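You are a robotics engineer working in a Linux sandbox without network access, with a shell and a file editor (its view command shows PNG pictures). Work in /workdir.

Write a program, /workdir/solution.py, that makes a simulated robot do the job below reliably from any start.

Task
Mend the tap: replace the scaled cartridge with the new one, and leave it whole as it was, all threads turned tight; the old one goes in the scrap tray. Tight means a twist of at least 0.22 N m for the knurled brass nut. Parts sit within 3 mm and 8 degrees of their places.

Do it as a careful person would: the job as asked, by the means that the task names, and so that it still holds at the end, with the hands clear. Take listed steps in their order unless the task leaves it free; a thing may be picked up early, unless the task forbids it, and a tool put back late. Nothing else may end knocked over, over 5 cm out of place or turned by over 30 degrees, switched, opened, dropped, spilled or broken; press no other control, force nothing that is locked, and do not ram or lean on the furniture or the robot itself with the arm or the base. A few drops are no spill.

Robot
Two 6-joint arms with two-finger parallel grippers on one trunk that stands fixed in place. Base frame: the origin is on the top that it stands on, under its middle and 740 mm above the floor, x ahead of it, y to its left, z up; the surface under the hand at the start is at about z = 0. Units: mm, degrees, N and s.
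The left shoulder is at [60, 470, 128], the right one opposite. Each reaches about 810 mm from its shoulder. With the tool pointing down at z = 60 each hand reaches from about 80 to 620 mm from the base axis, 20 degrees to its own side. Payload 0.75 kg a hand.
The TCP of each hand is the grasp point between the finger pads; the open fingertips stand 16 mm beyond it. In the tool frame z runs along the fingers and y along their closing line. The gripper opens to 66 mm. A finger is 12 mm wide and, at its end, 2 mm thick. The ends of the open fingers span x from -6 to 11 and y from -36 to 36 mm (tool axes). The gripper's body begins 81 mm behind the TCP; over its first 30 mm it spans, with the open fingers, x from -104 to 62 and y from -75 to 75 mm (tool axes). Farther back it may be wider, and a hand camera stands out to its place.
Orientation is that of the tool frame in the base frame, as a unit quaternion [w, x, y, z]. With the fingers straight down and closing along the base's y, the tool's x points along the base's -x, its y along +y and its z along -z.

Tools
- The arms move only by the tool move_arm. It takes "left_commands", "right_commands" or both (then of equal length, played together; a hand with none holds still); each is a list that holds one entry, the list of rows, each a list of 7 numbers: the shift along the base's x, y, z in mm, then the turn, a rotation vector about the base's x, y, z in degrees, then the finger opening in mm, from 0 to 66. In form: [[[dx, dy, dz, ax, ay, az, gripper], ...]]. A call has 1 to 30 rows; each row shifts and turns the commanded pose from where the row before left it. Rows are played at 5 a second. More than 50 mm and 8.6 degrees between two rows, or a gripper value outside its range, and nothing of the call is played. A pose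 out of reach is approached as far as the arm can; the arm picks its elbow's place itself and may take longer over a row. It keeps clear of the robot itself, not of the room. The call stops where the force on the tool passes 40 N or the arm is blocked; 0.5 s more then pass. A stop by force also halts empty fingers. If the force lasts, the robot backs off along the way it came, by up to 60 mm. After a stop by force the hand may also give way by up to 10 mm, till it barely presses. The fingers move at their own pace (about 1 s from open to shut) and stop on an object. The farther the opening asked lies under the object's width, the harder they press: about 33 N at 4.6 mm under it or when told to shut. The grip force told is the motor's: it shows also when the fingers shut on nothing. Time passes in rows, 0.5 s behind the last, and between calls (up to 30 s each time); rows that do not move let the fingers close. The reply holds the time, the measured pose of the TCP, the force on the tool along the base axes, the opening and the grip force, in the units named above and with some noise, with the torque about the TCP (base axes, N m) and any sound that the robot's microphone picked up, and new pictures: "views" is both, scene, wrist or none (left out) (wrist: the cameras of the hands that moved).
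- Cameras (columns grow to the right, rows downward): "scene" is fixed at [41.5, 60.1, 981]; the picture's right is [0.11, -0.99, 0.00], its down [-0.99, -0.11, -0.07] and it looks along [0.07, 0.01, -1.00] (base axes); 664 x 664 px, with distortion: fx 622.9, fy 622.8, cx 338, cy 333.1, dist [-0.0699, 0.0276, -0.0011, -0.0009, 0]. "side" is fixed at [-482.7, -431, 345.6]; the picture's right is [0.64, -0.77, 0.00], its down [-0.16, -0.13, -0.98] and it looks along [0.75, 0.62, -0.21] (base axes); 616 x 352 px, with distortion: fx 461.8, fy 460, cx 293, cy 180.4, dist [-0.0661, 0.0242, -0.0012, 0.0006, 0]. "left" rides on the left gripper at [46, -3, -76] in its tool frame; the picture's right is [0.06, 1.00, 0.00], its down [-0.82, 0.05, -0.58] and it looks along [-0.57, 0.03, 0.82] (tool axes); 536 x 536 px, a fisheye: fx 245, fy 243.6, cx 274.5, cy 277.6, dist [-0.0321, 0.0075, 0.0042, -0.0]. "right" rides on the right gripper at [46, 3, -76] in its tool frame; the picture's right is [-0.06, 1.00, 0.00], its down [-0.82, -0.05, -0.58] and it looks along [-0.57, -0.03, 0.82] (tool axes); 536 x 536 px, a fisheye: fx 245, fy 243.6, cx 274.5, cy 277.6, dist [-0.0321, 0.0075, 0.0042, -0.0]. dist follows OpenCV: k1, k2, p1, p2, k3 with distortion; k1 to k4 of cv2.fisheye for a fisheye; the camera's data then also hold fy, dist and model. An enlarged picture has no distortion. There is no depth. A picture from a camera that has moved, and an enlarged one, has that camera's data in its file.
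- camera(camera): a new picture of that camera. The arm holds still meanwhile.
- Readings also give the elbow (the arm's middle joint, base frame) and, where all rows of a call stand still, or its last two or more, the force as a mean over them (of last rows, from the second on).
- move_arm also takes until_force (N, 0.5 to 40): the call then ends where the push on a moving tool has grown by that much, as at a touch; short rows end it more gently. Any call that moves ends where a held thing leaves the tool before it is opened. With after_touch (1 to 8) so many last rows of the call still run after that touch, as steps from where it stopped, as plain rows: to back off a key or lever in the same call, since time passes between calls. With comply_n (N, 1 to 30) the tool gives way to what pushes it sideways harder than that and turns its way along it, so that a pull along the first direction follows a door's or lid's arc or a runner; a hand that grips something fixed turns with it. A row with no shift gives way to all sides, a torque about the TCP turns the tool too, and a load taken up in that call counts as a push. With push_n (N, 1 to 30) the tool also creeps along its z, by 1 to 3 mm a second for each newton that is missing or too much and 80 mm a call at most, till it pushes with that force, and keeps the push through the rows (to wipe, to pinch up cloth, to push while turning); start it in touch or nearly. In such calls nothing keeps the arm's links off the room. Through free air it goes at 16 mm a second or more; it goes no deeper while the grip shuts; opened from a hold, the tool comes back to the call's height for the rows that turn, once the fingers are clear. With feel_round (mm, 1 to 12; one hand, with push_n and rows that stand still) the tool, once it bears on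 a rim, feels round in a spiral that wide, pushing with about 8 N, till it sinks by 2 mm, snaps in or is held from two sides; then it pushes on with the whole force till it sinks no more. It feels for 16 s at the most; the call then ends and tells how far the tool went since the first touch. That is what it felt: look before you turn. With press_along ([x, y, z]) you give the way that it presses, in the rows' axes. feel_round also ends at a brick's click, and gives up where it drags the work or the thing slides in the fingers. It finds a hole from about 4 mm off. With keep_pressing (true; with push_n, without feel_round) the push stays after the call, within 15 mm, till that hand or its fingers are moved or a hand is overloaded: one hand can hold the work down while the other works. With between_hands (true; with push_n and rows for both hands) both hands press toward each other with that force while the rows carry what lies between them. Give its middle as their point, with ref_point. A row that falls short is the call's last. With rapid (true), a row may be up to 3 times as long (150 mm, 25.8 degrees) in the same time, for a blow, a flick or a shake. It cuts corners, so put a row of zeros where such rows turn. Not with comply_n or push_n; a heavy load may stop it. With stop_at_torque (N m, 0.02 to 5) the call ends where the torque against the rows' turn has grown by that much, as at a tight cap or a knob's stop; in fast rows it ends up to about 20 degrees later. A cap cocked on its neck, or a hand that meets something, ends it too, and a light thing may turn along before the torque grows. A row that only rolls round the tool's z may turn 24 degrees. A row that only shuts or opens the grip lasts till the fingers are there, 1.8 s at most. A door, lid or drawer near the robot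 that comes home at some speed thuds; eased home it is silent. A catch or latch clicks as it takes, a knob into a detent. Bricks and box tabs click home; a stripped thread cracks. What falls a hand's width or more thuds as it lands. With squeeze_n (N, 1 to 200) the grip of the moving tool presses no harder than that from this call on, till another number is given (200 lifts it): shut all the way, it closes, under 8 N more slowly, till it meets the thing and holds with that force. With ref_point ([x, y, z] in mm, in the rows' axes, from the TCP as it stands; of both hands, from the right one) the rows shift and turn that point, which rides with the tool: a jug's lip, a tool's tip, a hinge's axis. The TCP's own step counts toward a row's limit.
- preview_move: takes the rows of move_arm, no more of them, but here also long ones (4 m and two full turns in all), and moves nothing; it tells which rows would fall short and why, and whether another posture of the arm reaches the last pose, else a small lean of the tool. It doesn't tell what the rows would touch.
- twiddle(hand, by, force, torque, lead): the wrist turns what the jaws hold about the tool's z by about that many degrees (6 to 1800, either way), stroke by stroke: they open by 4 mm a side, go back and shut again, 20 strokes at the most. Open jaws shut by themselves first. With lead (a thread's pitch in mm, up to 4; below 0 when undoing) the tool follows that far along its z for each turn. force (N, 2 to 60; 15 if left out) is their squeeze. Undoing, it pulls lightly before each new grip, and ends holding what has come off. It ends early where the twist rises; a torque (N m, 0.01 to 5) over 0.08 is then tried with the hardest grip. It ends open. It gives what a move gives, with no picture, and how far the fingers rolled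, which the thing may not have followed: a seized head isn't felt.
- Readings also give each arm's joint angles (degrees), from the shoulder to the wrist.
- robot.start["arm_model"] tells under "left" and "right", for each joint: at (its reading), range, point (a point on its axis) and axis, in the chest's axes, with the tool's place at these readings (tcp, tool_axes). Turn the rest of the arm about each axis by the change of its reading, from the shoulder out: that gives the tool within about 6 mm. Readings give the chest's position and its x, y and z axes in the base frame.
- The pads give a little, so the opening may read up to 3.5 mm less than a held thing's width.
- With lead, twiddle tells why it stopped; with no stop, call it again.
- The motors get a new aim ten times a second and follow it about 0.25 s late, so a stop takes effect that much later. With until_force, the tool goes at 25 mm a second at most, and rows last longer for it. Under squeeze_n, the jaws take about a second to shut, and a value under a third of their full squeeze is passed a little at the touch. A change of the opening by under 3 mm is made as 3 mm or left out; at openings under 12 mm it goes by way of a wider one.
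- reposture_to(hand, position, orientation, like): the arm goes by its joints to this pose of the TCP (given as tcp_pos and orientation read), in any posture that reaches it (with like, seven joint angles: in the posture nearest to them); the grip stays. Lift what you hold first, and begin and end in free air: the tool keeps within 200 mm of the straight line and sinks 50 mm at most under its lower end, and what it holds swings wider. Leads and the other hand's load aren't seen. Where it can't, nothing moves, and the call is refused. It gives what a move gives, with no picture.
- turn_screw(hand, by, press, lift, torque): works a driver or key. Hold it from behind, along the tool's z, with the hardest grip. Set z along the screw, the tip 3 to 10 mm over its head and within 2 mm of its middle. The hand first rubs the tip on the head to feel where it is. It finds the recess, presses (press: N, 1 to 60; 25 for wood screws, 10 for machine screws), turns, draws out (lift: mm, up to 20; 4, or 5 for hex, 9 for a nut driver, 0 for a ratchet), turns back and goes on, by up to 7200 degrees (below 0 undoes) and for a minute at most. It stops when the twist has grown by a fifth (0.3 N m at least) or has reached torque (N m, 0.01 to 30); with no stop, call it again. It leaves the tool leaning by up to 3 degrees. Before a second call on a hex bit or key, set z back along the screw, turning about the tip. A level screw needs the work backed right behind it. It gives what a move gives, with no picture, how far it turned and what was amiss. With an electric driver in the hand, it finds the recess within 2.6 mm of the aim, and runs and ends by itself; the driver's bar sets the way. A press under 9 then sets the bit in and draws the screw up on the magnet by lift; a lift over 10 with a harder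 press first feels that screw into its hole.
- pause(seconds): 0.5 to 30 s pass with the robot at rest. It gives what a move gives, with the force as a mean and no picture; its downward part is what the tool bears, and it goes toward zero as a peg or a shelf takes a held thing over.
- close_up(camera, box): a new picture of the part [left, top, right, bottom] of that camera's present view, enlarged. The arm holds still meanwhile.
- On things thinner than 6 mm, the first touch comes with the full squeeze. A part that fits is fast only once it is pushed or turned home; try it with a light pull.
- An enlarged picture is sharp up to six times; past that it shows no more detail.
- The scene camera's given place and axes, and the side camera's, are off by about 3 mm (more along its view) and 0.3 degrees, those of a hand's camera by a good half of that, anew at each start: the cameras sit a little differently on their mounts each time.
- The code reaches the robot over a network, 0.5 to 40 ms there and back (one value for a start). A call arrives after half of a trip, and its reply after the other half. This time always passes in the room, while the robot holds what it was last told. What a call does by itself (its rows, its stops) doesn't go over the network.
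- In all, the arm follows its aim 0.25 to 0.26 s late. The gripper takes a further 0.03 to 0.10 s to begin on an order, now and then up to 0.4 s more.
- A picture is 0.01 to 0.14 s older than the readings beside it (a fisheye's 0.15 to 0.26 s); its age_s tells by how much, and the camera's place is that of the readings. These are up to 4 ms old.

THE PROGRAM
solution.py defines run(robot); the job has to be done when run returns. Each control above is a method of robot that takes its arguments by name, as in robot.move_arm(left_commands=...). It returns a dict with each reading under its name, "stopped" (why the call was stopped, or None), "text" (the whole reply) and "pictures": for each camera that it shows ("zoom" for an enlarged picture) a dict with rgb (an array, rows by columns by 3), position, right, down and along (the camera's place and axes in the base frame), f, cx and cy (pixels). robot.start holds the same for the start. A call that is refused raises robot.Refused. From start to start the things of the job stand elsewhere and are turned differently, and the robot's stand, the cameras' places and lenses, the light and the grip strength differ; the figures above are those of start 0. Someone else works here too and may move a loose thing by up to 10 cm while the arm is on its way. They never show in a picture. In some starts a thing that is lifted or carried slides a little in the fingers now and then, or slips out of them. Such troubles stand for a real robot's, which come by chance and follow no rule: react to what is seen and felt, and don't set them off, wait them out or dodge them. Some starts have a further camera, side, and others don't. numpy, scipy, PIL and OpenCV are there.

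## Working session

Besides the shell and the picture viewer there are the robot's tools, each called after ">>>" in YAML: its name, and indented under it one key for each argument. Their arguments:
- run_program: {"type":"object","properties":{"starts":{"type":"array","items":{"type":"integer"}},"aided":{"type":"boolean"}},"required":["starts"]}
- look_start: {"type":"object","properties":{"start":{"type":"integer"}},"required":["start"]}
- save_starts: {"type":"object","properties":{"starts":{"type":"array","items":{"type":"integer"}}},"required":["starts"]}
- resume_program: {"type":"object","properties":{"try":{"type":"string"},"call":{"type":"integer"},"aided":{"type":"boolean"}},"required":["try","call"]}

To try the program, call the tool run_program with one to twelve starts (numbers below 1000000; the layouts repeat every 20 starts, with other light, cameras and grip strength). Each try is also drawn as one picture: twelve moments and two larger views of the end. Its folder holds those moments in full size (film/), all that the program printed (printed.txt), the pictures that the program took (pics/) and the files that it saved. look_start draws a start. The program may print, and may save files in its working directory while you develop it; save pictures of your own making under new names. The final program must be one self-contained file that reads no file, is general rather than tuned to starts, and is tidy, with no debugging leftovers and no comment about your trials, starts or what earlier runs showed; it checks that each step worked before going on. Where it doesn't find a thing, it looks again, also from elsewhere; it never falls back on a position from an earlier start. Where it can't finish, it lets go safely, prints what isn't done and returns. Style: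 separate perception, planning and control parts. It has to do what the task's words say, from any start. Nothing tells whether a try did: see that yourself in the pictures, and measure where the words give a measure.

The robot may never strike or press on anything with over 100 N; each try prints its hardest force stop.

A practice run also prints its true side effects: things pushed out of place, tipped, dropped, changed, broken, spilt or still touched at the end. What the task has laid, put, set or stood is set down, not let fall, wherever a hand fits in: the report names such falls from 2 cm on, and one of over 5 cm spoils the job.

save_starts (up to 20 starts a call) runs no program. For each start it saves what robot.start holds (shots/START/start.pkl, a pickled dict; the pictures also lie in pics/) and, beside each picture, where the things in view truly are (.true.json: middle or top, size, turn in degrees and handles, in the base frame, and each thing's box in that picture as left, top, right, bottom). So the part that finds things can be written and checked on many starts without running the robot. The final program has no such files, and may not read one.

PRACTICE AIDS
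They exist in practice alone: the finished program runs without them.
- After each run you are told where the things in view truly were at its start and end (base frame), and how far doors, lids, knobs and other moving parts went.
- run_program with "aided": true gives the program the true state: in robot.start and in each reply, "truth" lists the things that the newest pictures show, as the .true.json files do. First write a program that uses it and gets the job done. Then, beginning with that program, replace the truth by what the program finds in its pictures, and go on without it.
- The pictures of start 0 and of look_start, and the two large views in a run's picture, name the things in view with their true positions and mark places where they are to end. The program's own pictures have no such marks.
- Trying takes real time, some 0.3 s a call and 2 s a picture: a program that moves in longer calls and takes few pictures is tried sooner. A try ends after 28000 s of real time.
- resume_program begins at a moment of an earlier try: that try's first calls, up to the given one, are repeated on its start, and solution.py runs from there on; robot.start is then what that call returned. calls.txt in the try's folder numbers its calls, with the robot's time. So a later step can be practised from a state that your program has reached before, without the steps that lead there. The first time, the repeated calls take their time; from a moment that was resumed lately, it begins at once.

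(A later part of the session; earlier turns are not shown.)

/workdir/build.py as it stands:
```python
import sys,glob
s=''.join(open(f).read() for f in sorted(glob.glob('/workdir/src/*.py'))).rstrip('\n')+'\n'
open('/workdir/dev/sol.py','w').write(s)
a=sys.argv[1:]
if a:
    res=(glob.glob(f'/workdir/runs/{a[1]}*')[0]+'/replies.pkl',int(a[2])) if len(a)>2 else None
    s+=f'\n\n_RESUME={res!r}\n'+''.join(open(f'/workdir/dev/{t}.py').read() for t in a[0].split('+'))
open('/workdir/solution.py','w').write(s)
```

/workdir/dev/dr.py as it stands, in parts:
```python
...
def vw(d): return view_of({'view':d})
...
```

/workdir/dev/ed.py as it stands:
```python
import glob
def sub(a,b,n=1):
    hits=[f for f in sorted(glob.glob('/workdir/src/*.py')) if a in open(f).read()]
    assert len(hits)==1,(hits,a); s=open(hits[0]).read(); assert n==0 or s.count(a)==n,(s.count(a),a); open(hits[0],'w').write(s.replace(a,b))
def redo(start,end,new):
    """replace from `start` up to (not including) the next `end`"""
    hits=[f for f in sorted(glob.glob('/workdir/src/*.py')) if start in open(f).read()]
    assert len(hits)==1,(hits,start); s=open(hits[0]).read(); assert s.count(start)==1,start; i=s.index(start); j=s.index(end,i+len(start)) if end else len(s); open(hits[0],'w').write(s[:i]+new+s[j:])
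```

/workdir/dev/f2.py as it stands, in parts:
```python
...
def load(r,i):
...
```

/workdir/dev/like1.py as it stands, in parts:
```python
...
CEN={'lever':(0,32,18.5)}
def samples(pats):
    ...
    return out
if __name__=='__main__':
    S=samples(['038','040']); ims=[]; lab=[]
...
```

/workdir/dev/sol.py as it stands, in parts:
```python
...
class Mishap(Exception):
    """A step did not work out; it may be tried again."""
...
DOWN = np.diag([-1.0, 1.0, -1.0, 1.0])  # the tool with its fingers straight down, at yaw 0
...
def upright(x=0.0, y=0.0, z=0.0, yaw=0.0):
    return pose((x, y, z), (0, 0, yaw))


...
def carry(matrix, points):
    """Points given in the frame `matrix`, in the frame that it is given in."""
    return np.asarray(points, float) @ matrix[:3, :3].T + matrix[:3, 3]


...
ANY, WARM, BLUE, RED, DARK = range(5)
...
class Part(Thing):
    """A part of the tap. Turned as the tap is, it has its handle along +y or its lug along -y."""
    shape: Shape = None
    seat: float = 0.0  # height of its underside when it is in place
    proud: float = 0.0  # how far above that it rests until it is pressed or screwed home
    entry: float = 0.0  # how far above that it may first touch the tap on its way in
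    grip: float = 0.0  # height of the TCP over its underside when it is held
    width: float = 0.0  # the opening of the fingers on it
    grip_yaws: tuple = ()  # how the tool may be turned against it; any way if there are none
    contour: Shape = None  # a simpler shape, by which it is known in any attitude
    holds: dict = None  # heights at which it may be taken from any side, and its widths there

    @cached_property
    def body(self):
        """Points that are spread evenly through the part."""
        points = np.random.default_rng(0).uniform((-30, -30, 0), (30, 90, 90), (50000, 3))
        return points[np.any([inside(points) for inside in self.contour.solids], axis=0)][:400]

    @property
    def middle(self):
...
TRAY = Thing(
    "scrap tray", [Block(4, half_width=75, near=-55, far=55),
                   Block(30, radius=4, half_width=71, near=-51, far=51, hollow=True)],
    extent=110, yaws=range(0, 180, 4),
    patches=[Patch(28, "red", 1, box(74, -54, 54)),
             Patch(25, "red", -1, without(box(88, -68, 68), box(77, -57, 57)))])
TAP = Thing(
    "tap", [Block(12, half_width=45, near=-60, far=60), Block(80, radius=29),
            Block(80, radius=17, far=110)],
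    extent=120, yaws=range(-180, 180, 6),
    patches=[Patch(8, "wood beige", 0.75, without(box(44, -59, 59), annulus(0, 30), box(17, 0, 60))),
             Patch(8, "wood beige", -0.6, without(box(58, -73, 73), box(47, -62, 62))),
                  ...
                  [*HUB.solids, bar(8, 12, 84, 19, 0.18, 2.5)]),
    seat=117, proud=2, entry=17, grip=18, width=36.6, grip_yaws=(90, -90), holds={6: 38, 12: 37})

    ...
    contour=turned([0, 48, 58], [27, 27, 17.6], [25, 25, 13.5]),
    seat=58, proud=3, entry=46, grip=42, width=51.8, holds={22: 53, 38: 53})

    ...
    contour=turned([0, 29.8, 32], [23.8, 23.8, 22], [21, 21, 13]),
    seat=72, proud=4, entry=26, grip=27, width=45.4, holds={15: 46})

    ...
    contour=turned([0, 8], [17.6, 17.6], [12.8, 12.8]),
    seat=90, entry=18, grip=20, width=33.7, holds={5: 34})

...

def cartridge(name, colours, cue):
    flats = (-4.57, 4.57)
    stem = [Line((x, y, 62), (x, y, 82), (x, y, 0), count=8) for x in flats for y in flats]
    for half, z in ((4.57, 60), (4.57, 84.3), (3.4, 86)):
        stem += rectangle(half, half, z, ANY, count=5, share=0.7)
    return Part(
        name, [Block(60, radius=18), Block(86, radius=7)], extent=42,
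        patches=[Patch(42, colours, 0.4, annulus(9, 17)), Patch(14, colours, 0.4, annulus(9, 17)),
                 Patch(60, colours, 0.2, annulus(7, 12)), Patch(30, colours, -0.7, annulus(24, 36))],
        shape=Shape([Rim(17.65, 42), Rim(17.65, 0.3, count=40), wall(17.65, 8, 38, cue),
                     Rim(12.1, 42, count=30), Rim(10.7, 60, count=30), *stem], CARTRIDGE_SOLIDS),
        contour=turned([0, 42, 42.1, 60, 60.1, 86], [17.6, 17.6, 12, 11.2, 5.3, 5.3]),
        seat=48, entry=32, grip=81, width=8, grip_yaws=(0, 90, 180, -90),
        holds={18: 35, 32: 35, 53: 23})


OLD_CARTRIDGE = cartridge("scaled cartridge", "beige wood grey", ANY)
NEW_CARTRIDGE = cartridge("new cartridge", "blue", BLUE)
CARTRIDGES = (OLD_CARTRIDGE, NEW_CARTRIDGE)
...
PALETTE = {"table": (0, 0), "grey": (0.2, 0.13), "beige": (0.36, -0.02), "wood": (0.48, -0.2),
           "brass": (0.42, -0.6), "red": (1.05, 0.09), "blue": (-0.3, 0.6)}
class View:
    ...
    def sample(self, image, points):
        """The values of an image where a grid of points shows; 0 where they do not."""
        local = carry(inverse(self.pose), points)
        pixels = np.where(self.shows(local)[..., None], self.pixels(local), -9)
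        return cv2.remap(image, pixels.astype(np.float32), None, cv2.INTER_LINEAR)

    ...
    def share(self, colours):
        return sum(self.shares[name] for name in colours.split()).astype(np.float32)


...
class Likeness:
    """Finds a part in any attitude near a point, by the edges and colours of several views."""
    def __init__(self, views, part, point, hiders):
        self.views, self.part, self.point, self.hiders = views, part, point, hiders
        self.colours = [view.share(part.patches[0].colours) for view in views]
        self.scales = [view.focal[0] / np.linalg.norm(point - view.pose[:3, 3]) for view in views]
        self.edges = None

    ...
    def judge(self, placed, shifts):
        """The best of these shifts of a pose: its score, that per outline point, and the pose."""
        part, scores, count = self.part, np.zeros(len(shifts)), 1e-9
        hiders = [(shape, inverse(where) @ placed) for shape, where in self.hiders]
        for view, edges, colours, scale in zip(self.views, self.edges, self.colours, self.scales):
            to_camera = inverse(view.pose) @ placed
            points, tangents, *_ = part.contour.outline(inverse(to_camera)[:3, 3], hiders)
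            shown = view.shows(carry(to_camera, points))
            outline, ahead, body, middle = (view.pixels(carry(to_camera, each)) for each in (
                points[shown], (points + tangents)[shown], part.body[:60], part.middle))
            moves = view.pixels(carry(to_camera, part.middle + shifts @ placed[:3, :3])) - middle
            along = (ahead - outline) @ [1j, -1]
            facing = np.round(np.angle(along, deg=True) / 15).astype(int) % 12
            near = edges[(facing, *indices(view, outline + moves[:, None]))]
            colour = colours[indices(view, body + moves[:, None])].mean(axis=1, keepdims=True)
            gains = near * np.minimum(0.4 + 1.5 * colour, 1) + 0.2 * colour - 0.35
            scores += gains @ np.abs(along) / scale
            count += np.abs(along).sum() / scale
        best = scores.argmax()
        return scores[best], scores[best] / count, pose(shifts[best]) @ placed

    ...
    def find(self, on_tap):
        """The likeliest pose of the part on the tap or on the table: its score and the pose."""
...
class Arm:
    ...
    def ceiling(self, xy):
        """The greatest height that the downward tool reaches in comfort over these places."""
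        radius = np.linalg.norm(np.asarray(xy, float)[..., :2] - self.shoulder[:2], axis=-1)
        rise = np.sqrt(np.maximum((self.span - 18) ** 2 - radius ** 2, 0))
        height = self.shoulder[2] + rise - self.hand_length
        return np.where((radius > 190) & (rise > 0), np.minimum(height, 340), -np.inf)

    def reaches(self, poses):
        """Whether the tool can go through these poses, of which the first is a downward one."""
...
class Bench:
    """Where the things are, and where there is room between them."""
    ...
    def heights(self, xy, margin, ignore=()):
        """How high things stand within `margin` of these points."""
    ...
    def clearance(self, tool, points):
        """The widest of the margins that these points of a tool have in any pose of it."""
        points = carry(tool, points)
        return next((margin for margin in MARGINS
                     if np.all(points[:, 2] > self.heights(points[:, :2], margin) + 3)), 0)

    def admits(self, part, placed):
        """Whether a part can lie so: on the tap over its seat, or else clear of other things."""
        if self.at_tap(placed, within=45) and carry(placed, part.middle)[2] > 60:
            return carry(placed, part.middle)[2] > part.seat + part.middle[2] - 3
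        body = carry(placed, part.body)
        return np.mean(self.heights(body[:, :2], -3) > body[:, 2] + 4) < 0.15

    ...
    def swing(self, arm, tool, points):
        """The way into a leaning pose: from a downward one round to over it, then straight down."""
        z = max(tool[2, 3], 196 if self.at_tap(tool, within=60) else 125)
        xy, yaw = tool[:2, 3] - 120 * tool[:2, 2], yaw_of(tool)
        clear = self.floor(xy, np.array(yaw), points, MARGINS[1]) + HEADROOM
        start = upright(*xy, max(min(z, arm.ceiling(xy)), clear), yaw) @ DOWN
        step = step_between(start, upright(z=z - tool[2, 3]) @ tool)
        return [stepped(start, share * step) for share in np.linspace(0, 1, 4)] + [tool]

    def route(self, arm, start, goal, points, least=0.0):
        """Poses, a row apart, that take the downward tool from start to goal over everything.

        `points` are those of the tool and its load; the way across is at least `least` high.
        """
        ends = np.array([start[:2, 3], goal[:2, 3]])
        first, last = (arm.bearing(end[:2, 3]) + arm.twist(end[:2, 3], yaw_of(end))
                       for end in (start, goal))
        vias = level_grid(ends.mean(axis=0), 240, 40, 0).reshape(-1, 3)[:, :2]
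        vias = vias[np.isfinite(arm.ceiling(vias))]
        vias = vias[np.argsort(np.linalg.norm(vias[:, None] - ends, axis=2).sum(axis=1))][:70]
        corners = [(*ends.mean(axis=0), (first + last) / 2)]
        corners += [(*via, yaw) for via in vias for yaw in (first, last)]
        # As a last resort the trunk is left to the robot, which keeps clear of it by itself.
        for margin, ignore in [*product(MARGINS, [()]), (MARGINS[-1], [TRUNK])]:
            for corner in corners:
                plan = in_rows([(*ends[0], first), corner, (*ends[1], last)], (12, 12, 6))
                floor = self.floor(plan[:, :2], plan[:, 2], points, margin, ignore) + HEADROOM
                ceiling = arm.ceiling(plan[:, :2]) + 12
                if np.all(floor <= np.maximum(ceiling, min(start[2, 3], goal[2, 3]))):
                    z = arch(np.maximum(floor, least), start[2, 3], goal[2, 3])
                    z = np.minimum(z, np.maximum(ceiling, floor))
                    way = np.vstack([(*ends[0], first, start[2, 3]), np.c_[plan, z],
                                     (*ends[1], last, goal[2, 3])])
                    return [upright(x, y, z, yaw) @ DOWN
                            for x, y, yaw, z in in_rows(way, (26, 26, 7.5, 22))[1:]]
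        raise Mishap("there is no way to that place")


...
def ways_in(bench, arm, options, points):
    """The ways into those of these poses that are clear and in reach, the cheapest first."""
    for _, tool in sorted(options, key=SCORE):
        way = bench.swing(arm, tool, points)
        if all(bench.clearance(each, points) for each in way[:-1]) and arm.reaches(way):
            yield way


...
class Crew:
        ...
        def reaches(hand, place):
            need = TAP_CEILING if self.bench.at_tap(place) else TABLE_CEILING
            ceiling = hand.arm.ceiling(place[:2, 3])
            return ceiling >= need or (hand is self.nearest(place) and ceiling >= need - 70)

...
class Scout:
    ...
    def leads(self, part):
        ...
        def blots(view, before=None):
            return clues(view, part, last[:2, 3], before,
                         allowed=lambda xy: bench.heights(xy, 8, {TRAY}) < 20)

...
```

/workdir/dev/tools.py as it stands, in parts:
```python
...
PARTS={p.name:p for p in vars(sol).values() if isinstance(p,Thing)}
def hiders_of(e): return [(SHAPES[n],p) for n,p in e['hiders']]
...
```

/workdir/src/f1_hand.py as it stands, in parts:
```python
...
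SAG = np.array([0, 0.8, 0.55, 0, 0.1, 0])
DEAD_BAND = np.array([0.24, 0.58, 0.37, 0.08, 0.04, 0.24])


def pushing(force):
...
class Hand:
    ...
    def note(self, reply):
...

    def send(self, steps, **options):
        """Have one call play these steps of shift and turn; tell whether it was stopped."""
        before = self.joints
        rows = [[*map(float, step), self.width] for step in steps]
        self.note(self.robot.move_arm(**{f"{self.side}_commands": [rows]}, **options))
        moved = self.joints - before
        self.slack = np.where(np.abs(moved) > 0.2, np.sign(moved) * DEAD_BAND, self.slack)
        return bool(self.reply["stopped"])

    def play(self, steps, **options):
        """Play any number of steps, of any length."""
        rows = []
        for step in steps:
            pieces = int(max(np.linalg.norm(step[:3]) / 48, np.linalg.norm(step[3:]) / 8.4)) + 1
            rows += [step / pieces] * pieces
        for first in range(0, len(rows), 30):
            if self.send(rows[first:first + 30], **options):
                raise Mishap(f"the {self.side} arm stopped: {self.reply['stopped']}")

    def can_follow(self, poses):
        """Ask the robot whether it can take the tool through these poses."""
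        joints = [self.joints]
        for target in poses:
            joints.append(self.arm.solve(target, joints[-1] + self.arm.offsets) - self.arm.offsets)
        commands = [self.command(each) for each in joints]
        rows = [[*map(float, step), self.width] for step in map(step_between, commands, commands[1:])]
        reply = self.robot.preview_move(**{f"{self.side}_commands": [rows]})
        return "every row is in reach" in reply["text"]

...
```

```bash
cd /workdir; cat dev/dr.py dev/dbg.py dev/drop.py dev/ex22.py; cat dev/resc.sh; python - <<'E'
import pickle,glob
for f in sorted(glob.glob('runs/0[34]*/replies.pkl')):
    try: R=pickle.load(open(f,'rb'))
    except Exception as x: continue
    for i,r in enumerate(R):
        r=r if isinstance(r,dict) else r[-1]
        t=r.get('text','') if isinstance(r,dict) else ''
        if "robot's body" in t and 'would fall short' not in t:
            print(f,i,r.get('stopped'),[ (k,v) for k,v in r.items() if "body" in str(v) and k!='text']); 
E
```

```text
from tools import *
def drops(pat='037'):
    out=[]
    for d in sorted(glob.glob(f'/workdir/runs/{pat}*')):
        for e in pickle.load(open(d+'/drops.pkl','rb')):
            e['run']=d.split('start')[-1]; out.append(e)
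    return out
def vw(d): return view_of({'view':d})
def bgr(v,g=.75): return (255*(v.rgb[...,::-1]/255.)**g).astype(np.uint8)
import pickle as _pk, os as _os, time as _time, sys as _sys
np.set_printoptions(precision=1,suppress=True,linewidth=170)
_N={}; _LOG=[]; _ST={'robot':None,'truth':None,'t':0,'calls':0,'n':0}
for _k,_v in list(globals().items()):
    if isinstance(_v,Part): _N[id(_v.shape)]=_N[id(_v.contour)]=_v.name
    elif isinstance(_v,Shape): _N[id(_v)]=_k
def _overlay(view,shape,placed,hid,txt):
    im=(255*(view.rgb[...,::-1]/255.)**.8).astype(np.uint8).copy()
    if shape is not None and placed is not None:
        tc=inverse(view.pose)@placed; P=shape.outline(inverse(tc)[:3,3],[(o,inverse(w)@placed) for o,w in hid])[0]; L=carry(tc,P); L=L[view.shows(L)]
        for u in view.pixels(L): cv2.circle(im,tuple(np.round(u*8).astype(int).tolist()),9,(255,0,255),-1,cv2.LINE_AA,3)
    elif placed is not None:
        u=view.pixels(carry(inverse(view.pose),placed[:3,3])); cv2.circle(im,tuple(np.clip(u,-999,999).astype(int).tolist()),8,(255,0,255),1)
    cv2.putText(im,txt,(4,40),0,.7,(0,255,255),2); _os.makedirs('dbg',exist_ok=True); cv2.imwrite(f"dbg/{_ST['n']:03d}.jpg",im); _ST['n']+=1
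def _vd(view): return dict(rgb=cv2.imencode('.png',view.rgb)[1],**{k:v for k,v in view.__dict__.items() if k not in('rgb','smooth','chroma','shares')})
def _tr(name):
    key={'new cartridge':'cartridge','scaled cartridge':'scaled','dome cover':'dome'}.get(name,name)
    for t in _ST['truth'] or []:
        if 'centre' in t and (t['name']==key if key=='cartridge' else key in t['name'] and key!='tap'): return f" true {t['centre'][:2]} z{t['foot_top_z'][0]} y{t['yaw']} t{t['tilt']}"
    return ''
def _p(M): return f"{M[:3,3]} y{yaw_of(M):.1f} t{tilt_of(M):.1f}"
_match=match
def match(view,shape,guess,cov,hiders=()):
    m=_match(view,shape,guess,cov,hiders); name=_N.get(id(shape),'tap')
    print(f"   #{_ST['n']} t{_ST['t']:.0f} match {name} s{m.support:.2f} {_p(m.pose)} d{six(inverse(guess)@m.pose)}{_tr(name)}")
    _LOG.append(dict(n=_ST['n'],kind='match',name=name,view=_vd(view),guess=guess,cov=cov,pose=m.pose,support=m.support,hiders=[(_N.get(id(s)),p) for s,p in hiders],truth=_ST['truth'],by=_sys._getframe(1).f_code.co_name))
    _overlay(view,shape,m.pose,hiders,f"{name} {m.support:.2f}"); return m
_search=search
def search(view,thing,centre,reach,*a,**k):
    s,p=_search(view,thing,centre,reach,*a,**k)
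    print(f"   #{_ST['n']} t{_ST['t']:.0f} search {thing.name} ({view.lens},{reach}) s{s:.2f} {p is not None and _p(p)}{_tr(thing.name)}")
    _LOG.append(dict(n=_ST['n'],kind='search',name=thing.name,view=_vd(view),centre=centre,reach=reach,pose=p,score=s,truth=_ST['truth']))
    _overlay(view,None,p,(),f"{thing.name} {s:.2f}"); return s,p
_find=Likeness.find
def _dfind(self,on_tap):
    s,p=_find(self,on_tap)
    print(f"   #{_ST['n']} t{_ST['t']:.0f} !! likeness {self.part.name} at {self.point} s{s:.2f} mid{carry(p,self.part.middle)} t{tilt_of(p):.0f}{_tr(self.part.name)}")
    _LOG.append(dict(n=_ST['n'],kind='likeness',name=self.part.name,views=[_vd(v) for v in self.views],point=self.point,pose=p,score=s,hiders=[(_N.get(id(a)),b) for a,b in self.hiders],truth=_ST['truth']))
    _overlay(self.views[0],self.part.contour,p,self.hiders,f"like {self.part.name} {s:.2f}"); return s,p
Likeness.find=_dfind
_swing=Crew.swing_in
def _dswing(self,hand,ways):
    t=_swing(self,hand,ways); print(f"    c{_ST['calls']} t{_ST['t']:.0f} !! swing_in {hand.side} "+('NONE' if t is None else f"{t[:3,3]} y{yaw_of(t):.0f} lean{lean_of(t):.0f}"+(f" left{tilt_of(t@hand.held):.0f}" if hand.load else ''))); return t
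Crew.swing_in=_dswing
_can=Hand.can_follow
def _dcan(self,poses):
    r=_can(self,poses)
    if not r: print('    !! preview:',_REC[-1][1]['text'][:200])
    return r
Hand.can_follow=_dcan
_lug=find_lug
def find_lug(view,placed):
    r=_lug(view,placed); print(f"   lug {r is not None and yaw_of(r):.0f}{_tr('new cartridge')}"); return r
_cal=Arm.calibrate
def _calibrate(self,view,seen,tap,dev):
    p=_cal(self,view,seen,tap,dev); r,into,w=self.sightings[-1]
    res=[carry(into@inverse(self.forward(r+self.offsets)@self.mount)@p,[0,0,110])-[0,0,110] for r,into,w in self.sightings]
    print('   cal',self.offsets,six(inverse(self.given_mount)@self.finger_mount)[:3],six(inverse(self.finger_mount)@self.mount)[:3],_p(p),'res',res[-1],f'{np.abs(res).max():.1f}'); return p
Arm.calibrate=_calibrate
def _wrap(cls,name):
    f=getattr(cls,name)
    def g(self,*a,**k):
        c=_ST['calls']
        try: return f(self,*a,**k)
        finally:
            ex=f" under {(self.pose@self.held)[:3,3]}" if self.load else ''
            if name=='settle': ex=f" miss {step_between(self.pose,a[0])}"
            print(f"    c{_ST['calls']} {name}{[round(float(x),1) for x in a if np.isscalar(x)] or ''} x{_ST['calls']-c} {self.pose[:3,3]} y{yaw_of(self.pose):.0f} o{self.opening} M{-self.torque:.2f}{ex}")
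    setattr(cls,name,g)
for _n in('settle','touch_down','stir','roll','set_fingers'): _wrap(Hand,_n)
def _pack(rep):
    rep=dict(rep); rep['pictures']={k:{**p,'rgb':cv2.imencode('.png',p['rgb'])[1]} for k,p in (rep.get('pictures') or {}).items()}; return rep
def _unpack(rep):
    rep=dict(rep); rep['pictures']={k:{**p,'rgb':cv2.imdecode(p['rgb'],1)} for k,p in rep['pictures'].items()}; return rep
_REC=[]
class _Robot:
    def __init__(s,r):
        s.r=r; s.start=r.start; s.Refused=r.Refused; s.old=[]; s.f=open('trace.txt','w',buffering=1)
        if _RESUME:
            s.old=_pk.load(open(_RESUME[0],'rb'))[:_RESUME[1]+1]; s.start=_unpack(s.old[0][1])
            if s.old[-1][0]=='move_arm': s.old[-1]=('move_arm',_pack({**s.old[-1][1],**r.start,'pictures':{}}))
        _REC.append(('start',_pack(s.start)))
    def __getattr__(s,n):
        def f(**k):
            _ST['calls']+=1; c=_ST['calls']
            if c<len(s.old):
                assert s.old[c][0]==n,(c,n,s.old[c][0]); rep=_unpack(s.old[c][1])
            else: rep=getattr(s.r,n)(**k)
            _REC.append((n,_pack(rep))); _ST['t']=rep.get('time',_ST['t'])
            if rep.get('pictures'): _ST['truth']=rep.get('truth')
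            o={a:b for a,b in k.items() if 'commands' not in a}
            for h in('left','right'):
                if h+'_commands' in k and n=='move_arm':
                    R=np.array(k[h+'_commands'][0]); print(f"c{c} t{_ST['t']} {h[0]} n{len(R)} {R.sum(0)[:6]} w{R[-1,6]:.0f} {o or ''} -> {np.array(rep[h+'_tcp_pos'])} F{np.array(rep[h+'_wrist_force'])} Mz{rep[h+'_wrist_torque'][2]} o{rep[h+'_opening']} {rep.get('stopped') or ''} {rep.get('heard') or ''}",file=s.f)
            if rep.get('stopped') or rep.get('heard'): print(f"    c{c} t{_ST['t']} !! {rep.get('stopped')} / {rep.get('heard')}",o)
            return rep
        return f
_run=run
def run(robot):
    out=_sys.stdout; _sys.stdout=open('log.txt','w',buffering=1)
    try: _run(_Robot(robot))
    except Exception:
        import traceback; traceback.print_exc(file=_sys.stdout)
    finally:
        _sys.stdout=out; _pk.dump(_LOG,open('log.pkl','wb')); _pk.dump(_REC,open('replies.pkl','wb'))
        L=open('log.txt').read().splitlines(); S=[l for l in L if not l.startswith('   ') and (l.startswith(' ') or not l.startswith(('take','fit','put','find','move')))]
        print('\n'.join(S[-12:]))

# forced drops (practice only): _DROP[part] = list of sideways distances at which it is let go
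_DROP={}; _FROM={}
_send=Hand.send
def _dropping_send(self,steps,**options):
    part=self.load
    if not part or self.width>0 or options or not _DROP.get(part):
        _FROM.pop(self.side,None) if not part else None
        return _send(self,steps,**options)
    origin=_FROM.setdefault(self.side,self.pose[:3,3].copy())
    path=self.pose[:3,3]+np.cumsum(np.array(steps)[:,:3],axis=0)
    d=_DROP[part][0]; far=np.flatnonzero((np.linalg.norm(path[:,:2]-origin[:2],axis=1)>d if d>0 else path[:,2]-origin[2]>-d)&(path[:,2]>origin[2]-60)&(len(steps)>3))
    if not len(far): return _send(self,steps,**options)
    k=int(far[0]); _DROP[part].pop(0); _FROM.pop(self.side)
    rows=[[*map(float,s),0.0 if i<k else min(part.width+14,66.)] for i,s in enumerate(steps[:k+3])]
    self.robot.move_arm(**{f"{self.side}_commands":[rows]})
    _send(self,[STILL]*3); print(f"    c{_ST['calls']} !! forced drop of {part.name}: the held thing left the tool")
    self.reply={**self.reply,'stopped':'forced: the held thing left the tool'}
    return True
Hand.send=_dropping_send
def _rng(robot): return np.random.default_rng(int(robot.start['pictures']['scene']['rgb'].astype(int).sum()))

_attempt=Mender.attempt; _PLAN={}
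def _att(self,step):
    if not _PLAN:
        rng=_rng(self.scout.robot); _PLAN['i']=-1
        _PLAN['d']={int(i):(rng.uniform(5,70) if rng.random()<.7 else -rng.uniform(15,50)) for i in rng.choice(np.arange(1,11),3,replace=False)}
    _PLAN['i']+=1; i=_PLAN['i']; _DROP.clear()
    if i in _PLAN['d']: _DROP[[0,*COVERS,OLD_CARTRIDGE,NEW_CARTRIDGE,*COVERS[::-1]][i]]=[_PLAN['d'][i]]
    return _attempt(self,step)
Mender.attempt=_att
#!/bin/bash
for d in /workdir/runs/$1*; do echo "== $(basename $d)"; grep -E "!! (like|swing|prev|forced|stopped)|^  [a-z]|^[ST]|thud" $d/log.txt | grep -v "torque grew" | sed -E 's/^ +//; s/!! //; s/likeness //; s/ +/ /g; s/\. /  /g' | cut -c1-150; done
runs/035_start11/replies.pkl 197 None [('right hand out of reach, approached as far as the arm can', "row 2 (row 2: the arm would meet the robot's body; short by 2.0 mm and 6.0 degrees)")]
runs/035_start11/replies.pkl 198 None [('right hand out of reach, approached as far as the arm can', "row 1 (row 1: the arm would meet the robot's body; short by 3.0 mm and 4.0 degrees)")]
runs/035_start11/replies.pkl 199 None [('right hand out of reach, approached as far as the arm can', "row 1 (row 1: the arm would meet the robot's body; short by 3.0 mm and 4.0 degrees)")]
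runs/035_start11/replies.pkl 200 None [('right hand out of reach, approached as far as the arm can', "row 1 (row 1: the arm would meet the robot's body; short by 2.0 mm and 4.0 degrees)")]
runs/035_start11/replies.pkl 201 None [('right hand out of reach, approached as far as the arm can', "row 1 (row 1: the arm would meet the robot's body; short by 3.0 mm and 4.0 degrees)")]
runs/035_start11/replies.pkl 202 None [('right hand out of reach, approached as far as the arm can', "row 1 (row 1: the arm would meet the robot's body; short by 2.0 mm and 4.0 degrees)")]
runs/035_start11/replies.pkl 203 None [('right hand out of reach, approached as far as the arm can', "row 1 (row 1: the arm would meet the robot's body; short by 2.0 mm and 4.0 degrees)")]
runs/035_start11/replies.pkl 204 None [('right hand out of reach, approached as far as the arm can', "row 1 (row 1: the arm would meet the robot's body; short by 2.0 mm and 4.0 degrees)")]
runs/035_start11/replies.pkl 205 None [('right hand out of reach, approached as far as the arm can', "row 1 (row 1: the arm would meet the robot's body; short by 2.0 mm and 4.0 degrees)")]
runs/035_start11/replies.pkl 206 None [('right hand out of reach, approached as far as the arm can', "row 1 (row 1: the arm would meet the robot's body; short by 3.0 mm and 4.0 degrees)")]
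runs/035_start11/replies.pkl 207 None [('right hand out of reach, approached as far as the arm can', "row 1 (row 1: the arm would meet the robot's body; short by 2.0 mm and 4.0 degrees)")]
runs/035_start11/replies.pkl 208 None [('right hand out of reach, approached as far as the arm can', "row 1 (row 1: the arm would meet the robot's body; short by 2.0 mm and 4.0 degrees)")]
runs/035_start11/replies.pkl 209 None [('right hand out of reach, approached as far as the arm can', "row 1 (row 1: the arm would meet the robot's body; short by 18.0 mm and 2.0 degrees)")]
runs/035_start11/replies.pkl 210 None [('right hand out of reach, approached as far as the arm can', "row 1 (row 1: the arm would meet the robot's body; short by 12.0 mm and 2.0 degrees)")]
runs/035_start11/replies.pkl 211 None [('right hand out of reach, approached as far as the arm can', "row 1 (row 1: the arm would meet the robot's body; short by 12.0 mm and 2.0 degrees)")]
runs/035_start11/replies.pkl 212 None [('right hand out of reach, approached as far as the arm can', "row 1 (row 1: the arm would meet the robot's body; short by 13.0 mm and 2.0 degrees)")]
runs/035_start11/replies.pkl 213 None [('right hand out of reach, approached as far as the arm can', "row 1 (row 1: the arm would meet the robot's body; short by 12.0 mm and 2.0 degrees)")]
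runs/035_start11/replies.pkl 214 None [('right hand out of reach, approached as far as the arm can', "row 1 (row 1: the arm would meet the robot's body; short by 14.0 mm and 2.0 degrees)")]
runs/035_start11/replies.pkl 215 None [('right hand out of reach, approached as far as the arm can', "row 1 (row 1: the arm would meet the robot's body; short by 14.0 mm and 2.0 degrees)")]
runs/035_start11/replies.pkl 216 None [('right hand out of reach, approached as far as the arm can', "row 1 (row 1: the arm would meet the robot's body; short by 13.0 mm and 2.0 degrees)")]
runs/035_start11/replies.pkl 217 None [('right hand out of reach, approached as far as the arm can', "row 1 (row 1: the arm would meet the robot's body; short by 13.0 mm and 2.0 degrees)")]
runs/035_start11/replies.pkl 218 None [('right hand out of reach, approached as far as the arm can', "row 1 (row 1: the arm would meet the robot's body; short by 13.0 mm and 2.0 degrees)")]
runs/035_start11/replies.pkl 219 None [('right hand out of reach, approached as far as the arm can', "row 1 (row 1: the arm would meet the robot's body; short by 13.0 mm and 2.0 degrees)")]
runs/035_start11/replies.pkl 220 None [('right hand out of reach, approached as far as the arm can', "row 1 (row 1: the arm would meet the robot's body; short by 13.0 mm and 2.0 degrees)")]
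runs/035_start11/replies.pkl 221 None [('right hand out of reach, approached as far as the arm can', "row 1 (row 1: the arm would meet the robot's body; short by 13.0 mm and 2.0 degrees)")]
runs/037_start10/replies.pkl 37 None [('left hand out of reach, approached as far as the arm can', "row 20 (row 20: the arm would meet the robot's body; short by 17.0 mm and 5.0 degrees)")]
runs/037_start10/replies.pkl 40 None [('left hand out of reach, approached as far as the arm can', "row 6 (row 6: the arm would meet the robot's body; short by 6.0 mm and 0.0 degrees)")]
runs/037_start10/replies.pkl 42 None [('left hand out of reach, approached as far as the arm can', "row 1 (row 1: the arm would meet the robot's body; short by 14.0 mm and 5.0 degrees)")]
runs/037_start5/replies.pkl 55 None [('left hand out of reach, approached as far as the arm can', "row 18 (row 18: the arm would meet the robot's body; short by 22.0 mm and 1.0 degrees)")]
runs/037_start5/replies.pkl 56 None [('left hand out of reach, approached as far as the arm can', "row 1 (row 1: the arm would meet the robot's body; short by 25.0 mm and 2.0 degrees)")]
runs/037_start5/replies.pkl 58 None [('left hand out of reach, approached as far as the arm can', "row 1 (row 1: the arm would meet the robot's body; short by 23.0 mm and 2.0 degrees)")]
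runs/037_start5/replies.pkl 60 None [('left hand out of reach, approached as far as the arm can', "row 1 (row 1: the arm would meet the robot's body; short by 11.0 mm and 6.0 degrees)")]
runs/038_start11/replies.pkl 206 None [('right hand out of reach, approached as far as the arm can', "row 2 (row 2: the arm would meet the robot's body; short by 4.0 mm and 6.0 degrees)")]
runs/038_start11/replies.pkl 207 None [('right hand out of reach, approached as far as the arm can', "row 1 (row 1: the arm would meet the robot's body; short by 3.0 mm and 4.0 degrees)")]
runs/038_start11/replies.pkl 208 None [('right hand out of reach, approached as far as the arm can', "row 1 (row 1: the arm would meet the robot's body; short by 3.0 mm and 4.0 degrees)")]
runs/038_start11/replies.pkl 209 None [('right hand out of reach, approached as far as the arm can', "row 1 (row 1: the arm would meet the robot's body; short by 3.0 mm and 4.0 degrees)")]
runs/038_start11/replies.pkl 210 None [('right hand out of reach, approached as far as the arm can', "row 1 (row 1: the arm would meet the robot's body; short by 3.0 mm and 4.0 degrees)")]
runs/038_start11/replies.pkl 211 None [('right hand out of reach, approached as far as the arm can', "row 1 (row 1: the arm would meet the robot's body; short by 3.0 mm and 4.0 degrees)")]
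runs/038_start11/replies.pkl 212 None [('right hand out of reach, approached as far as the arm can', "row 1 (row 1: the arm would meet the robot's body; short by 2.0 mm and 4.0 degrees)")]
runs/038_start11/replies.pkl 213 None [('right hand out of reach, approached as far as the arm can', "row 1 (row 1: the arm would meet the robot's body; short by 2.0 mm and 4.0 degrees)")]
runs/038_start11/replies.pkl 214 None [('right hand out of reach, approached as far as the arm can', "row 1 (row 1: the arm would meet the robot's body; short by 2.0 mm and 4.0 degrees)")]
runs/038_start11/replies.pkl 215 None [('right hand out of reach, approached as far as the arm can', "row 1 (row 1: the arm would meet the robot's body; short by 3.0 mm and 4.0 degrees)")]
runs/038_start11/replies.pkl 216 None [('right hand out of reach, approached as far as the arm can', "row 1 (row 1: the arm would meet the robot's body; short by 3.0 mm and 4.0 degrees)")]
runs/038_start11/replies.pkl 217 None [('right hand out of reach, approached as far as the arm can', "row 1 (row 1: the arm would meet the robot's body; short by 2.0 mm and 4.0 degrees)")]
runs/038_start11/replies.pkl 218 None [('right hand out of reach, approached as far as the arm can', "row 1 (row 1: the arm would meet the robot's body; short by 17.0 mm and 2.0 degrees)")]
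runs/038_start11/replies.pkl 219 None [('right hand out of reach, approached as far as the arm can', "row 1 (row 1: the arm would meet the robot's body; short by 12.0 mm and 2.0 degrees)")]
runs/038_start11/replies.pkl 220 None [('right hand out of reach, approached as far as the arm can', "row 1 (row 1: the arm would meet the robot's body; short by 12.0 mm and 2.0 degrees)")]
runs/038_start11/replies.pkl 221 None [('right hand out of reach, approached as far as the arm can', "row 1 (row 1: the arm would meet the robot's body; short by 13.0 mm and 2.0 degrees)")]
runs/038_start11/replies.pkl 222 None [('right hand out of reach, approached as far as the arm can', "row 1 (row 1: the arm would meet the robot's body; short by 12.0 mm and 2.0 degrees)")]
runs/038_start11/replies.pkl 223 None [('right hand out of reach, approached as far as the arm can', "row 1 (row 1: the arm would meet the robot's body; short by 12.0 mm and 2.0 degrees)")]
runs/038_start11/replies.pkl 224 None [('right hand out of reach, approached as far as the arm can', "row 1 (row 1: the arm would meet the robot's body; short by 13.0 mm and 2.0 degrees)")]
runs/038_start11/replies.pkl 225 None [('right hand out of reach, approached as far as the arm can', "row 1 (row 1: the arm would meet the robot's body; short by 12.0 mm and 2.0 degrees)")]
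runs/038_start11/replies.pkl 226 None [('right hand out of reach, approached as far as the arm can', "row 1 (row 1: the arm would meet the robot's body; short by 11.0 mm and 2.0 degrees)")]
runs/038_start11/replies.pkl 227 None [('right hand out of reach, approached as far as the arm can', "row 1 (row 1: the arm would meet the robot's body; short by 12.0 mm and 2.0 degrees)")]
runs/038_start11/replies.pkl 228 None [('right hand out of reach, approached as far as the arm can', "row 1 (row 1: the arm would meet the robot's body; short by 12.0 mm and 2.0 degrees)")]
runs/038_start11/replies.pkl 229 None [('right hand out of reach, approached as far as the arm can', "row 1 (row 1: the arm would meet the robot's body; short by 13.0 mm and 2.0 degrees)")]
runs/038_start11/replies.pkl 230 None [('right hand out of reach, approached as far as the arm can', "row 1 (row 1: the arm would meet the robot's body; short by 14.0 mm and 2.0 degrees)")]
runs/040_start5/replies.pkl 208 None [('left hand out of reach, approached as far as the arm can', "row 16 (row 16: the arm would meet the robot's body; short by 8.0 mm and 0.0 degrees)")]
runs/040_start5/replies.pkl 211 None [('left hand out of reach, approached as far as the arm can', "row 6 (row 6: the arm would meet the robot's body; short by 7.0 mm and 0.0 degrees)")]
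runs/040_start5/replies.pkl 213 None [('left hand out of reach, approached as far as the arm can', "row 1 (row 1: the arm would meet the robot's body; short by 26.0 mm and 1.0 degrees)")]
runs/040_start5/replies.pkl 215 None [('left hand out of reach, approached as far as the arm can', "row 1 (row 1: the arm would meet the robot's body; short by 25.0 mm and 1.0 degrees)")]
runs/040_start5/replies.pkl 217 None [('left hand out of reach, approached as far as the arm can', "row 1 (row 1: the arm would meet the robot's body; short by 25.0 mm and 1.0 degrees)")]
```

```bash
cd /workdir/dev; cat > e.py <<'E'
from ed import *
sub('''                ceiling = arm.ceiling(plan[:, :2]) + 12
                if np.all(floor <= np.maximum(ceiling, min(start[2, 3], goal[2, 3]))):
''','''                ceiling = arm.ceiling(plan[:, :2]) + 12
                ceiling[:4] = np.maximum(ceiling[:4], start[2, 3])
                if ceiling.min() > 0 and np.all(floor <= np.maximum(ceiling, lower)):
''')
sub('''        corners = [(*ends.mean(axis=0), (first + last) / 2)]
''','''        corners, lower = [(*ends.mean(axis=0), (first + last) / 2)], min(start[2, 3], goal[2, 3])
''')
sub("start = upright(*xy, max(min(z, arm.ceiling(xy)), clear), yaw) @ DOWN","start = upright(*xy, max(np.clip(arm.ceiling(xy), 110, z), clear), yaw) @ DOWN")
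sub('''        if all(bench.clearance(each, points) for each in way[:-1]) and arm.reaches(way):
''','''        if (way[0][2, 3] < arm.ceiling(way[0][:2, 3]) + 12 and arm.reaches(way)
                and all(bench.clearance(each, points) for each in way[:-1])):
''')
redo('''    def send(self, steps, **options):''','''    def can_follow''','''    def send(self, steps, **options):
        """Have one call play these steps of shift and turn; tell why it was stopped, if it was."""
        before = self.joints
        rows = [[*map(float, step), self.width] for step in steps]
        reply = self.robot.move_arm(**{f"{self.side}_commands": [rows]}, **options)
        self.note(reply)
        moved = self.joints - before
        self.slack = np.where(np.abs(moved) > 0.2, np.sign(moved) * DEAD_BAND, self.slack)
        return reply["stopped"] or (TOO_CLOSE if TOO_CLOSE in reply["text"] else None)

    def play(self, steps, **options):
        """Play any number of steps, of any length."""
        rows = []
        for step in steps:
            pieces = int(max(np.linalg.norm(step[:3]) / 48, np.linalg.norm(step[3:]) / 8.4)) + 1
            rows += [step / pieces] * pieces
        for first in range(0, len(rows), 30):
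            stop = self.send(rows[first:first + 30], **options)
            if stop:
                raise Mishap(f"the {self.side} arm stopped: {stop}")

''')
sub('''DEAD_BAND = np.array([0.24, 0.58, 0.37, 0.08, 0.04, 0.24])
''','''DEAD_BAND = np.array([0.24, 0.58, 0.37, 0.08, 0.04, 0.24])
TOO_CLOSE = "the arm would meet the robot's body"
''')
E
python e.py; sed -i "s/    return True/    return 'forced: the held thing left the tool'/" drop.py; cd ..; python build.py dbg; grep -h "!! " runs/03[145]*/log.txt | sed -E 's/^ +c[0-9]+ t[0-9]+ //; s/[0-9]+(\.[0-9]+)?/N/g' | sort | uniq -c | sort -rn | head -20; cat dev/tools.py
```

```text
     50     cN tN !! None / pop {}
     33     cN tN !! None / snap {'push_n': N, 'press_along': [N, N, -N]}
     22     cN tN !! stopped in row N (left hand): the torque grew by the amount asked; the commanded pose is now the measured one / None {'stop_at_torque': N}
     10     cN tN !! None / snap {'push_n': N}
      4     cN tN !! stopped in row N (left hand): the held thing left the tool; the commanded pose is now the measured one / None {}
      1     cN tN !! stopped in row N (right hand): the held thing left the tool; the commanded pose is now the measured one / None {}
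      1     cN tN !! stopped in row N (left hand): the held thing left the tool; the commanded pose is now the measured one / thud {}
      1     cN tN !! stopped in row N (left hand): the force on the tool passed its limit at N N (the readings are from after the stop); the commanded pose is now the measured one / None {}
import sys,os,pickle,glob,json; sys.path.insert(0,'/workdir'); sys.path.insert(0,'/workdir/dev')
from sol import *
import sol,mont
np.set_printoptions(precision=2,suppress=True,linewidth=190)
def overlay(view,items,S=1,gamma=.75):
    im=(255*(view.rgb[...,::-1]/255.)**gamma).astype(np.uint8); im=cv2.resize(im,None,fx=S,fy=S,interpolation=cv2.INTER_CUBIC)
    for k,it in enumerate(items):
        shape,placed=it[:2]; hid=it[2] if len(it)>2 else ()
        tc=inverse(view.pose)@placed; P=shape.outline(inverse(tc)[:3,3],[(o,inverse(w)@placed) for o,w in hid])[0]; L=carry(tc,P); L=L[view.shows(L)]
        for u in view.pixels(L): cv2.circle(im,tuple(np.round(((u+.5)*S-.5)*8).astype(int).tolist()),8,[(255,0,255),(0,255,255),(255,255,0)][k%3],-1,cv2.LINE_AA,3)
    return im
def save(ims,cols,size,labels=None,f='b'):
    p=f'/workdir/view/{f}.png'
    if os.path.exists(p): os.remove(p)
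    mont.montage(ims,p,cols,size,labels or ['']*len(ims))
def rtool(r,s):
    M=pose(r[s+'_tcp_pos']); M[:3,:3]=Rotation.from_quat(np.roll(r[s+'_orientation'],-1)).as_matrix(); return M
def gfit(build,p0,sig,rounds=((12,(6,4,3,2)),(6,(3,2,1.5)),(3,(1.5,1,1)),(3,(1,.7,.7))),init=None):
    """build(p) -> [(view, shape, placed, hiders)]"""
    p0=np.array(p0,float); p=p0.copy() if init is None else init.copy(); info=np.diag(1/np.array(sig,float)**2)
    for reach,widths in rounds:
        items=build(p); var=[build(p+1e-3*e) for e in np.eye(len(p))]; rows=[]; own=[]
        for i,(v,sh,pl,hid) in enumerate(items):
            tc=inverse(v.pose)@pl; eye=inverse(tc)[:3,3]
            P,Tn,O,cue=Shape(sh.edges).outline(eye); V=sh.outline(eye,[(o,inverse(w)@pl) for o,w in hid])[0]
            g=np.repeat(np.arange(len(sh.edges)),[len(e.trace(eye)[0]) for e in sh.edges])
            vis=set(map(tuple,V)); ok=np.array([tuple(x) in vis for x in P])&v.shows(carry(tc,P))
            if ok.sum()<3: continue
            f=lambda X:v.pixels(carry(tc,X[ok])); uv=f(P); n=(f(P+.01*Tn)-uv)[:,::-1]*[-1,1]; n/=np.linalg.norm(n,axis=1)[:,None]+1e-12
            n[((f(P+.01*O)-uv)*n).sum(1)<0]*=-1; A=np.zeros((len(uv),len(p)))
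            for k,it in enumerate(var):
                v2,s2,p2,_=it[i]
                if np.array_equal(p2,pl) and s2.edges==sh.edges: continue
                t2=inverse(v.pose)@p2; P2=np.concatenate([e.trace(eye)[0] for e in s2.edges]); A[:,k]=((v.pixels(carry(t2,P2[ok]))-uv)*n).sum(1)/1e-3
            rows.append((A,*edges_across(v,uv,n,cue[ok],np.full(len(uv),float(reach))),g[ok],np.full(len(uv),i)))
        A,pos,st,g,vi=[np.concatenate(x) for x in zip(*rows)]; x=np.zeros(len(p))
        for sg in np.repeat(widths,2):
            l=st*np.exp(-.5*((pos-(A@x)[:,None])/sg)**2); w=l/(l.sum(-1,keepdims=True)+.15)/max(sg,1)**2
            H=A.T@(A*w.sum(1)[:,None])+info; x=np.linalg.solve(H,A.T@(w*pos).sum(1)-info@(p-p0))
        p+=x
    s=l.max(1)
    print('edge support',np.array([s[g==k].mean() if (g==k).any() else -1 for k in range(g.max()+1)])); print('view support',np.array([s[vi==k].mean() for k in np.unique(vi)]))
    return p,np.sqrt(np.diag(np.linalg.inv(H)))
def logs(run):
    out={}
    for e in pickle.load(open(glob.glob(f'/workdir/runs/{run}*')[0]+'/log.pkl','rb')): out[e['n']]=e
    return out
def view_of(e):
    v=View.__new__(View); v.__dict__.update(e['view']); v.rgb=cv2.imdecode(e['view']['rgb'],1); return v
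def crop(im,v,P,half,S=1):
    u=np.clip(v.pixels(carry(inverse(v.pose),P))*S,0,im.shape[0]).astype(int); h=int(half*S); im=cv2.copyMakeBorder(im,h,h,h,h,0); return im[u[1]:u[1]+2*h,u[0]:u[0]+2*h]
SHAPES={p.name:p.shape for p in vars(sol).values() if isinstance(p,Part)}; SHAPES['BOARD']=BOARD
PARTS={p.name:p for p in vars(sol).values() if isinstance(p,Thing)}
def hiders_of(e): return [(SHAPES[n],p) for n,p in e['hiders']]
def truth_of(e,name=None):
    name=name or e['name']; key={'new cartridge':'cartridge','scaled cartridge':'scaled','dome cover':'dome'}.get(name,name)
    for t in e['truth'] or []:
        if 'centre' in t and (t['name']==key if key=='cartridge' else key in t['name']): return t
def refit(entries,shape,p0,sig,half=110,cols=4,zsig=.5,mid=15):
    V=[]
    for e in entries:
        v=view_of(e); t=truth_of(e); g=e['pose'].copy(); hand=e['by']=='see_load'; hid=hiders_of(e)
        if not hand: g=levelled(g)
        g[2,3]=t['foot_top_z'][0]+(.3 if hand else 0)
        cov=spread(1.5,1.5,1,1.5,1.5,1.5) if hand else spread(1.5,1.5,zsig,.3,.3,1.5)
        m=match(v,shape(p0),g,cov,hid); V.append((v,g,cov,hid,m.pose))
    n=len(p0); init=np.r_[p0,np.concatenate([six(inverse(x[1])@x[4]) for x in V])]
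    build=lambda p:[(v,shape(p),g@from_six(p[n+6*k:n+6*k+6]),hid) for k,(v,g,c,hid,_) in enumerate(V)]
    p,sd=gfit(build,np.r_[p0,np.zeros(6*len(V))],np.r_[sig,np.concatenate([np.sqrt(np.diag(v[2])) for v in V])],((8,(5,4,3,2)),(5,(3,2,1.5)),(3,(1.5,1,1)),(3,(1,.7,.7))),init)
    print(p[:n],sd[:n]); print(p[n:].reshape(-1,6))
    return [crop(overlay(v,[(s,m,h)],2),v,carry(m,[0,0,mid]),half,2) for v,s,m,h in build(p)]
def matches(runs,name): return [e for r in runs for e in logs(r).values() if e['kind']=='match' and e['name']==name]
```

```bash
cd /workdir/dev; cat > like2.py <<'E'
from like1 import *
import time
from multiprocessing import Pool
S=samples(['038','039','040']+sys.argv[1:])
def one(i):
    e=S[i]; part=PARTS[e['name']]; V=[vw(d) for d in e['views']]; hid=hiders_of(e)
    s,P=Likeness(V,part,e['point'],hid).find(on_tap=e['point'][2]>60)
    t=e['t']; c=carry(P,CEN.get(part.name,(0,0,part.height/2)))
    good=t is not None and np.linalg.norm(c-t['centre'])<14
    near=t is not None and np.linalg.norm(e['point'][:2]-t['centre'][:2])<45
    b=Bench(); b.places[TAP]=hid[0][1]
    return e['id'],e['name'][:4],good,near,s,b.admits(part,P),e['score'],e['good'],P
if __name__=='__main__':
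    t0=time.time(); R=Pool(2).map(one,range(len(S)),1); pickle.dump(R,open('/tmp/like2.pkl','wb'))
    for nm in sorted({r[1] for r in R}):
        print(nm,'good:',' '.join(f"{r[4]:.2f}{'' if r[5] else 'x'}" for r in sorted(R,key=lambda r:r[4]) if r[1]==nm and r[2]),
          '| missed:',' '.join(f"{r[0]}={r[4]:.2f}" for r in R if r[1]==nm and r[3] and not r[2]),
          '| false:',' '.join(f"{r[0]}={r[4]:.2f}" for r in sorted(R,key=lambda r:-r[4]) if r[1]==nm and not r[2] and not r[3] and r[5] and r[4]>.04))
    print(len(S),time.time()-t0)
E
OMP_NUM_THREADS=1 python like2.py
```

```text
Still running in the background as job /tmp/bash_jobs.1000/8db8be8575b6 (pid 7497).
```

```bash
cat /tmp/bash_jobs.1000/8db8be8575b6/stdout /tmp/bash_jobs.1000/8db8be8575b6/stderr | tail -20
```

```text
dome good: 0.27 0.28 0.30 0.31 | missed: 38.7#22=0.01 | false: 
leve good: 0.13 0.14 0.14 0.16 0.17 0.19 0.24 0.25 0.27 0.28 | missed:  | false: 38.5#15=0.07
new  good: 0.25 | missed:  | false: 
nut good: 0.14 0.23 0.28 0.34 0.35 | missed:  | false: 40.5#39=0.43 40.7#86=0.25 40.5#41=0.23 40.7#102=0.22 40.5#66=0.21 40.7#36=0.21 40.7#46=0.21 40.5#77=0.21 40.5#86=0.21 40.5#51=0.21 40.7#65=0.20 40.5#76=0.20 40.7#55=0.19 40.5#52=0.18 40.7#56=0.18 40.7#66=0.18 40.7#75=0.16 40.7#85=0.15 40.7#74=0.12 40.5#67=0.10
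ring good: 0.43 0.48 0.49 | missed:  | false: 
81 697.6413288116455
```

```bash
cd /workdir/dev; cat > x2.py <<'E'
from dr import *
rows={}
for d in sorted(glob.glob('/workdir/runs/03[45]*'))[:20]:
    seen=set()
    for e in pickle.load(open(d+'/log.pkl','rb')):
        if e['kind']=='match' and e['support']>.55:
            by=e['by']; nm=e['name']
            if nm in('scaled cartridge','nut') and by=='best_match' and e['pose'][2,3]<10 and nm not in seen:
                v=vw(e['view']); P=carry(e['pose'],PARTS[nm].body[:200])[None]; seen.add(nm)
            elif nm=='BOARD' and nm not in seen:
                v=vw(e['view']); P=carry(e['pose'],[(x,y,8) for x in(-38,38) for y in range(-40,41,10)])[None]; seen.add(nm)
            else: continue
            rows.setdefault(nm,[]).append([v.sample(v.share(c),P).mean() for c in PALETTE])
print(list(PALETTE))
for k,r in rows.items(): r=np.array(r); print(k,len(r)); print(r.min(0),np.median(r,0),r.max(0),sep='\n')
E
python x2.py
```

```text
['table', 'grey', 'beige', 'wood', 'brass', 'red', 'blue']
BOARD 20
[0.   0.   0.15 0.22 0.   0.   0.  ]
[0.05 0.23 0.29 0.36 0.   0.   0.  ]
[0.17 0.42 0.62 0.63 0.   0.   0.  ]
nut 20
[0.1  0.   0.   0.02 0.6  0.   0.  ]
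[0.12 0.   0.01 0.03 0.85 0.   0.  ]
[0.16 0.21 0.02 0.05 0.88 0.   0.  ]
scaled cartridge 19
[0.   0.03 0.58 0.13 0.14 0.   0.  ]
[0.   0.04 0.6  0.16 0.19 0.   0.  ]
[0.01 0.07 0.64 0.18 0.21 0.   0.  ]
```

```bash
cd /workdir/dev; cat > e.py <<'E'
from ed import *
sub("self.colours = [view.share(part.patches[0].colours) for view in views]","self.colours = [view.share(part.colours) for view in views]")
sub("part, scores, count = self.part, np.zeros(len(shifts)), 1e-9","part, scores, count = self.part, np.zeros(len(shifts)), 150.0")
sub("    contour: Shape = None  # a simpler shape, by which it is known in any attitude\n","    contour: Shape = None  # a simpler shape, by which it is known in any attitude\n    colours: str = \"\"  # those that tell it from the board and the table\n")
sub("    seat=117, proud=2, entry=17, grip=18, width=36.6, grip_yaws=(90, -90), holds={6: 38, 12: 37})","    colours=\"grey\", seat=117, proud=2, entry=17, grip=18, width=36.6, grip_yaws=(90, -90),\n    holds={6: 38, 12: 37})")
sub("    seat=58, proud=3,","    colours=\"grey\", seat=58, proud=3,")
sub("    seat=72, proud=4,","    colours=\"brass\", seat=72, proud=4,")
sub("    seat=90, entry=18,","    colours=\"red\", seat=90, entry=18,")
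sub("def cartridge(name, colours, cue):","def cartridge(name, colours, own_colours, cue):")
sub("        seat=48, entry=32, grip=81,","        colours=own_colours, seat=48, entry=32, grip=81,")
sub('cartridge("scaled cartridge", "beige wood grey", ANY)','cartridge("scaled cartridge", "beige wood grey", "beige brass", ANY)')
sub('cartridge("new cartridge", "blue", BLUE)','cartridge("new cartridge", "blue", "blue", BLUE)')
sub("allowed=lambda xy: bench.heights(xy, 8, {TRAY}) < 20)","allowed=lambda xy: bench.heights(xy, 6, {TRAY}) == 0)")
E
python e.py; cd ..; python build.py dbg; cd dev; sed -i 's/^S=samples.*/S=[e for e in samples(["038","039","040"]+sys.argv[1:]) if e["score"]>.06]/' like2.py; OMP_NUM_THREADS=1 OPENBLAS_NUM_THREADS=1 timeout 570 python like2.py
```

```text
dome good: 0.19 0.19 0.20 0.21 | missed:  | false: 
leve good: 0.08 0.08 0.08 0.09 0.10 0.12 0.14 0.16 0.16 0.16 | missed:  | false: 
new  good: 0.15 | missed:  | false: 
nut good: 0.09 0.11 0.14 0.20 0.22 | missed:  | false: 
ring good: 0.23 0.26 0.26 | missed:  | false: 
66 492.0518124103546
```

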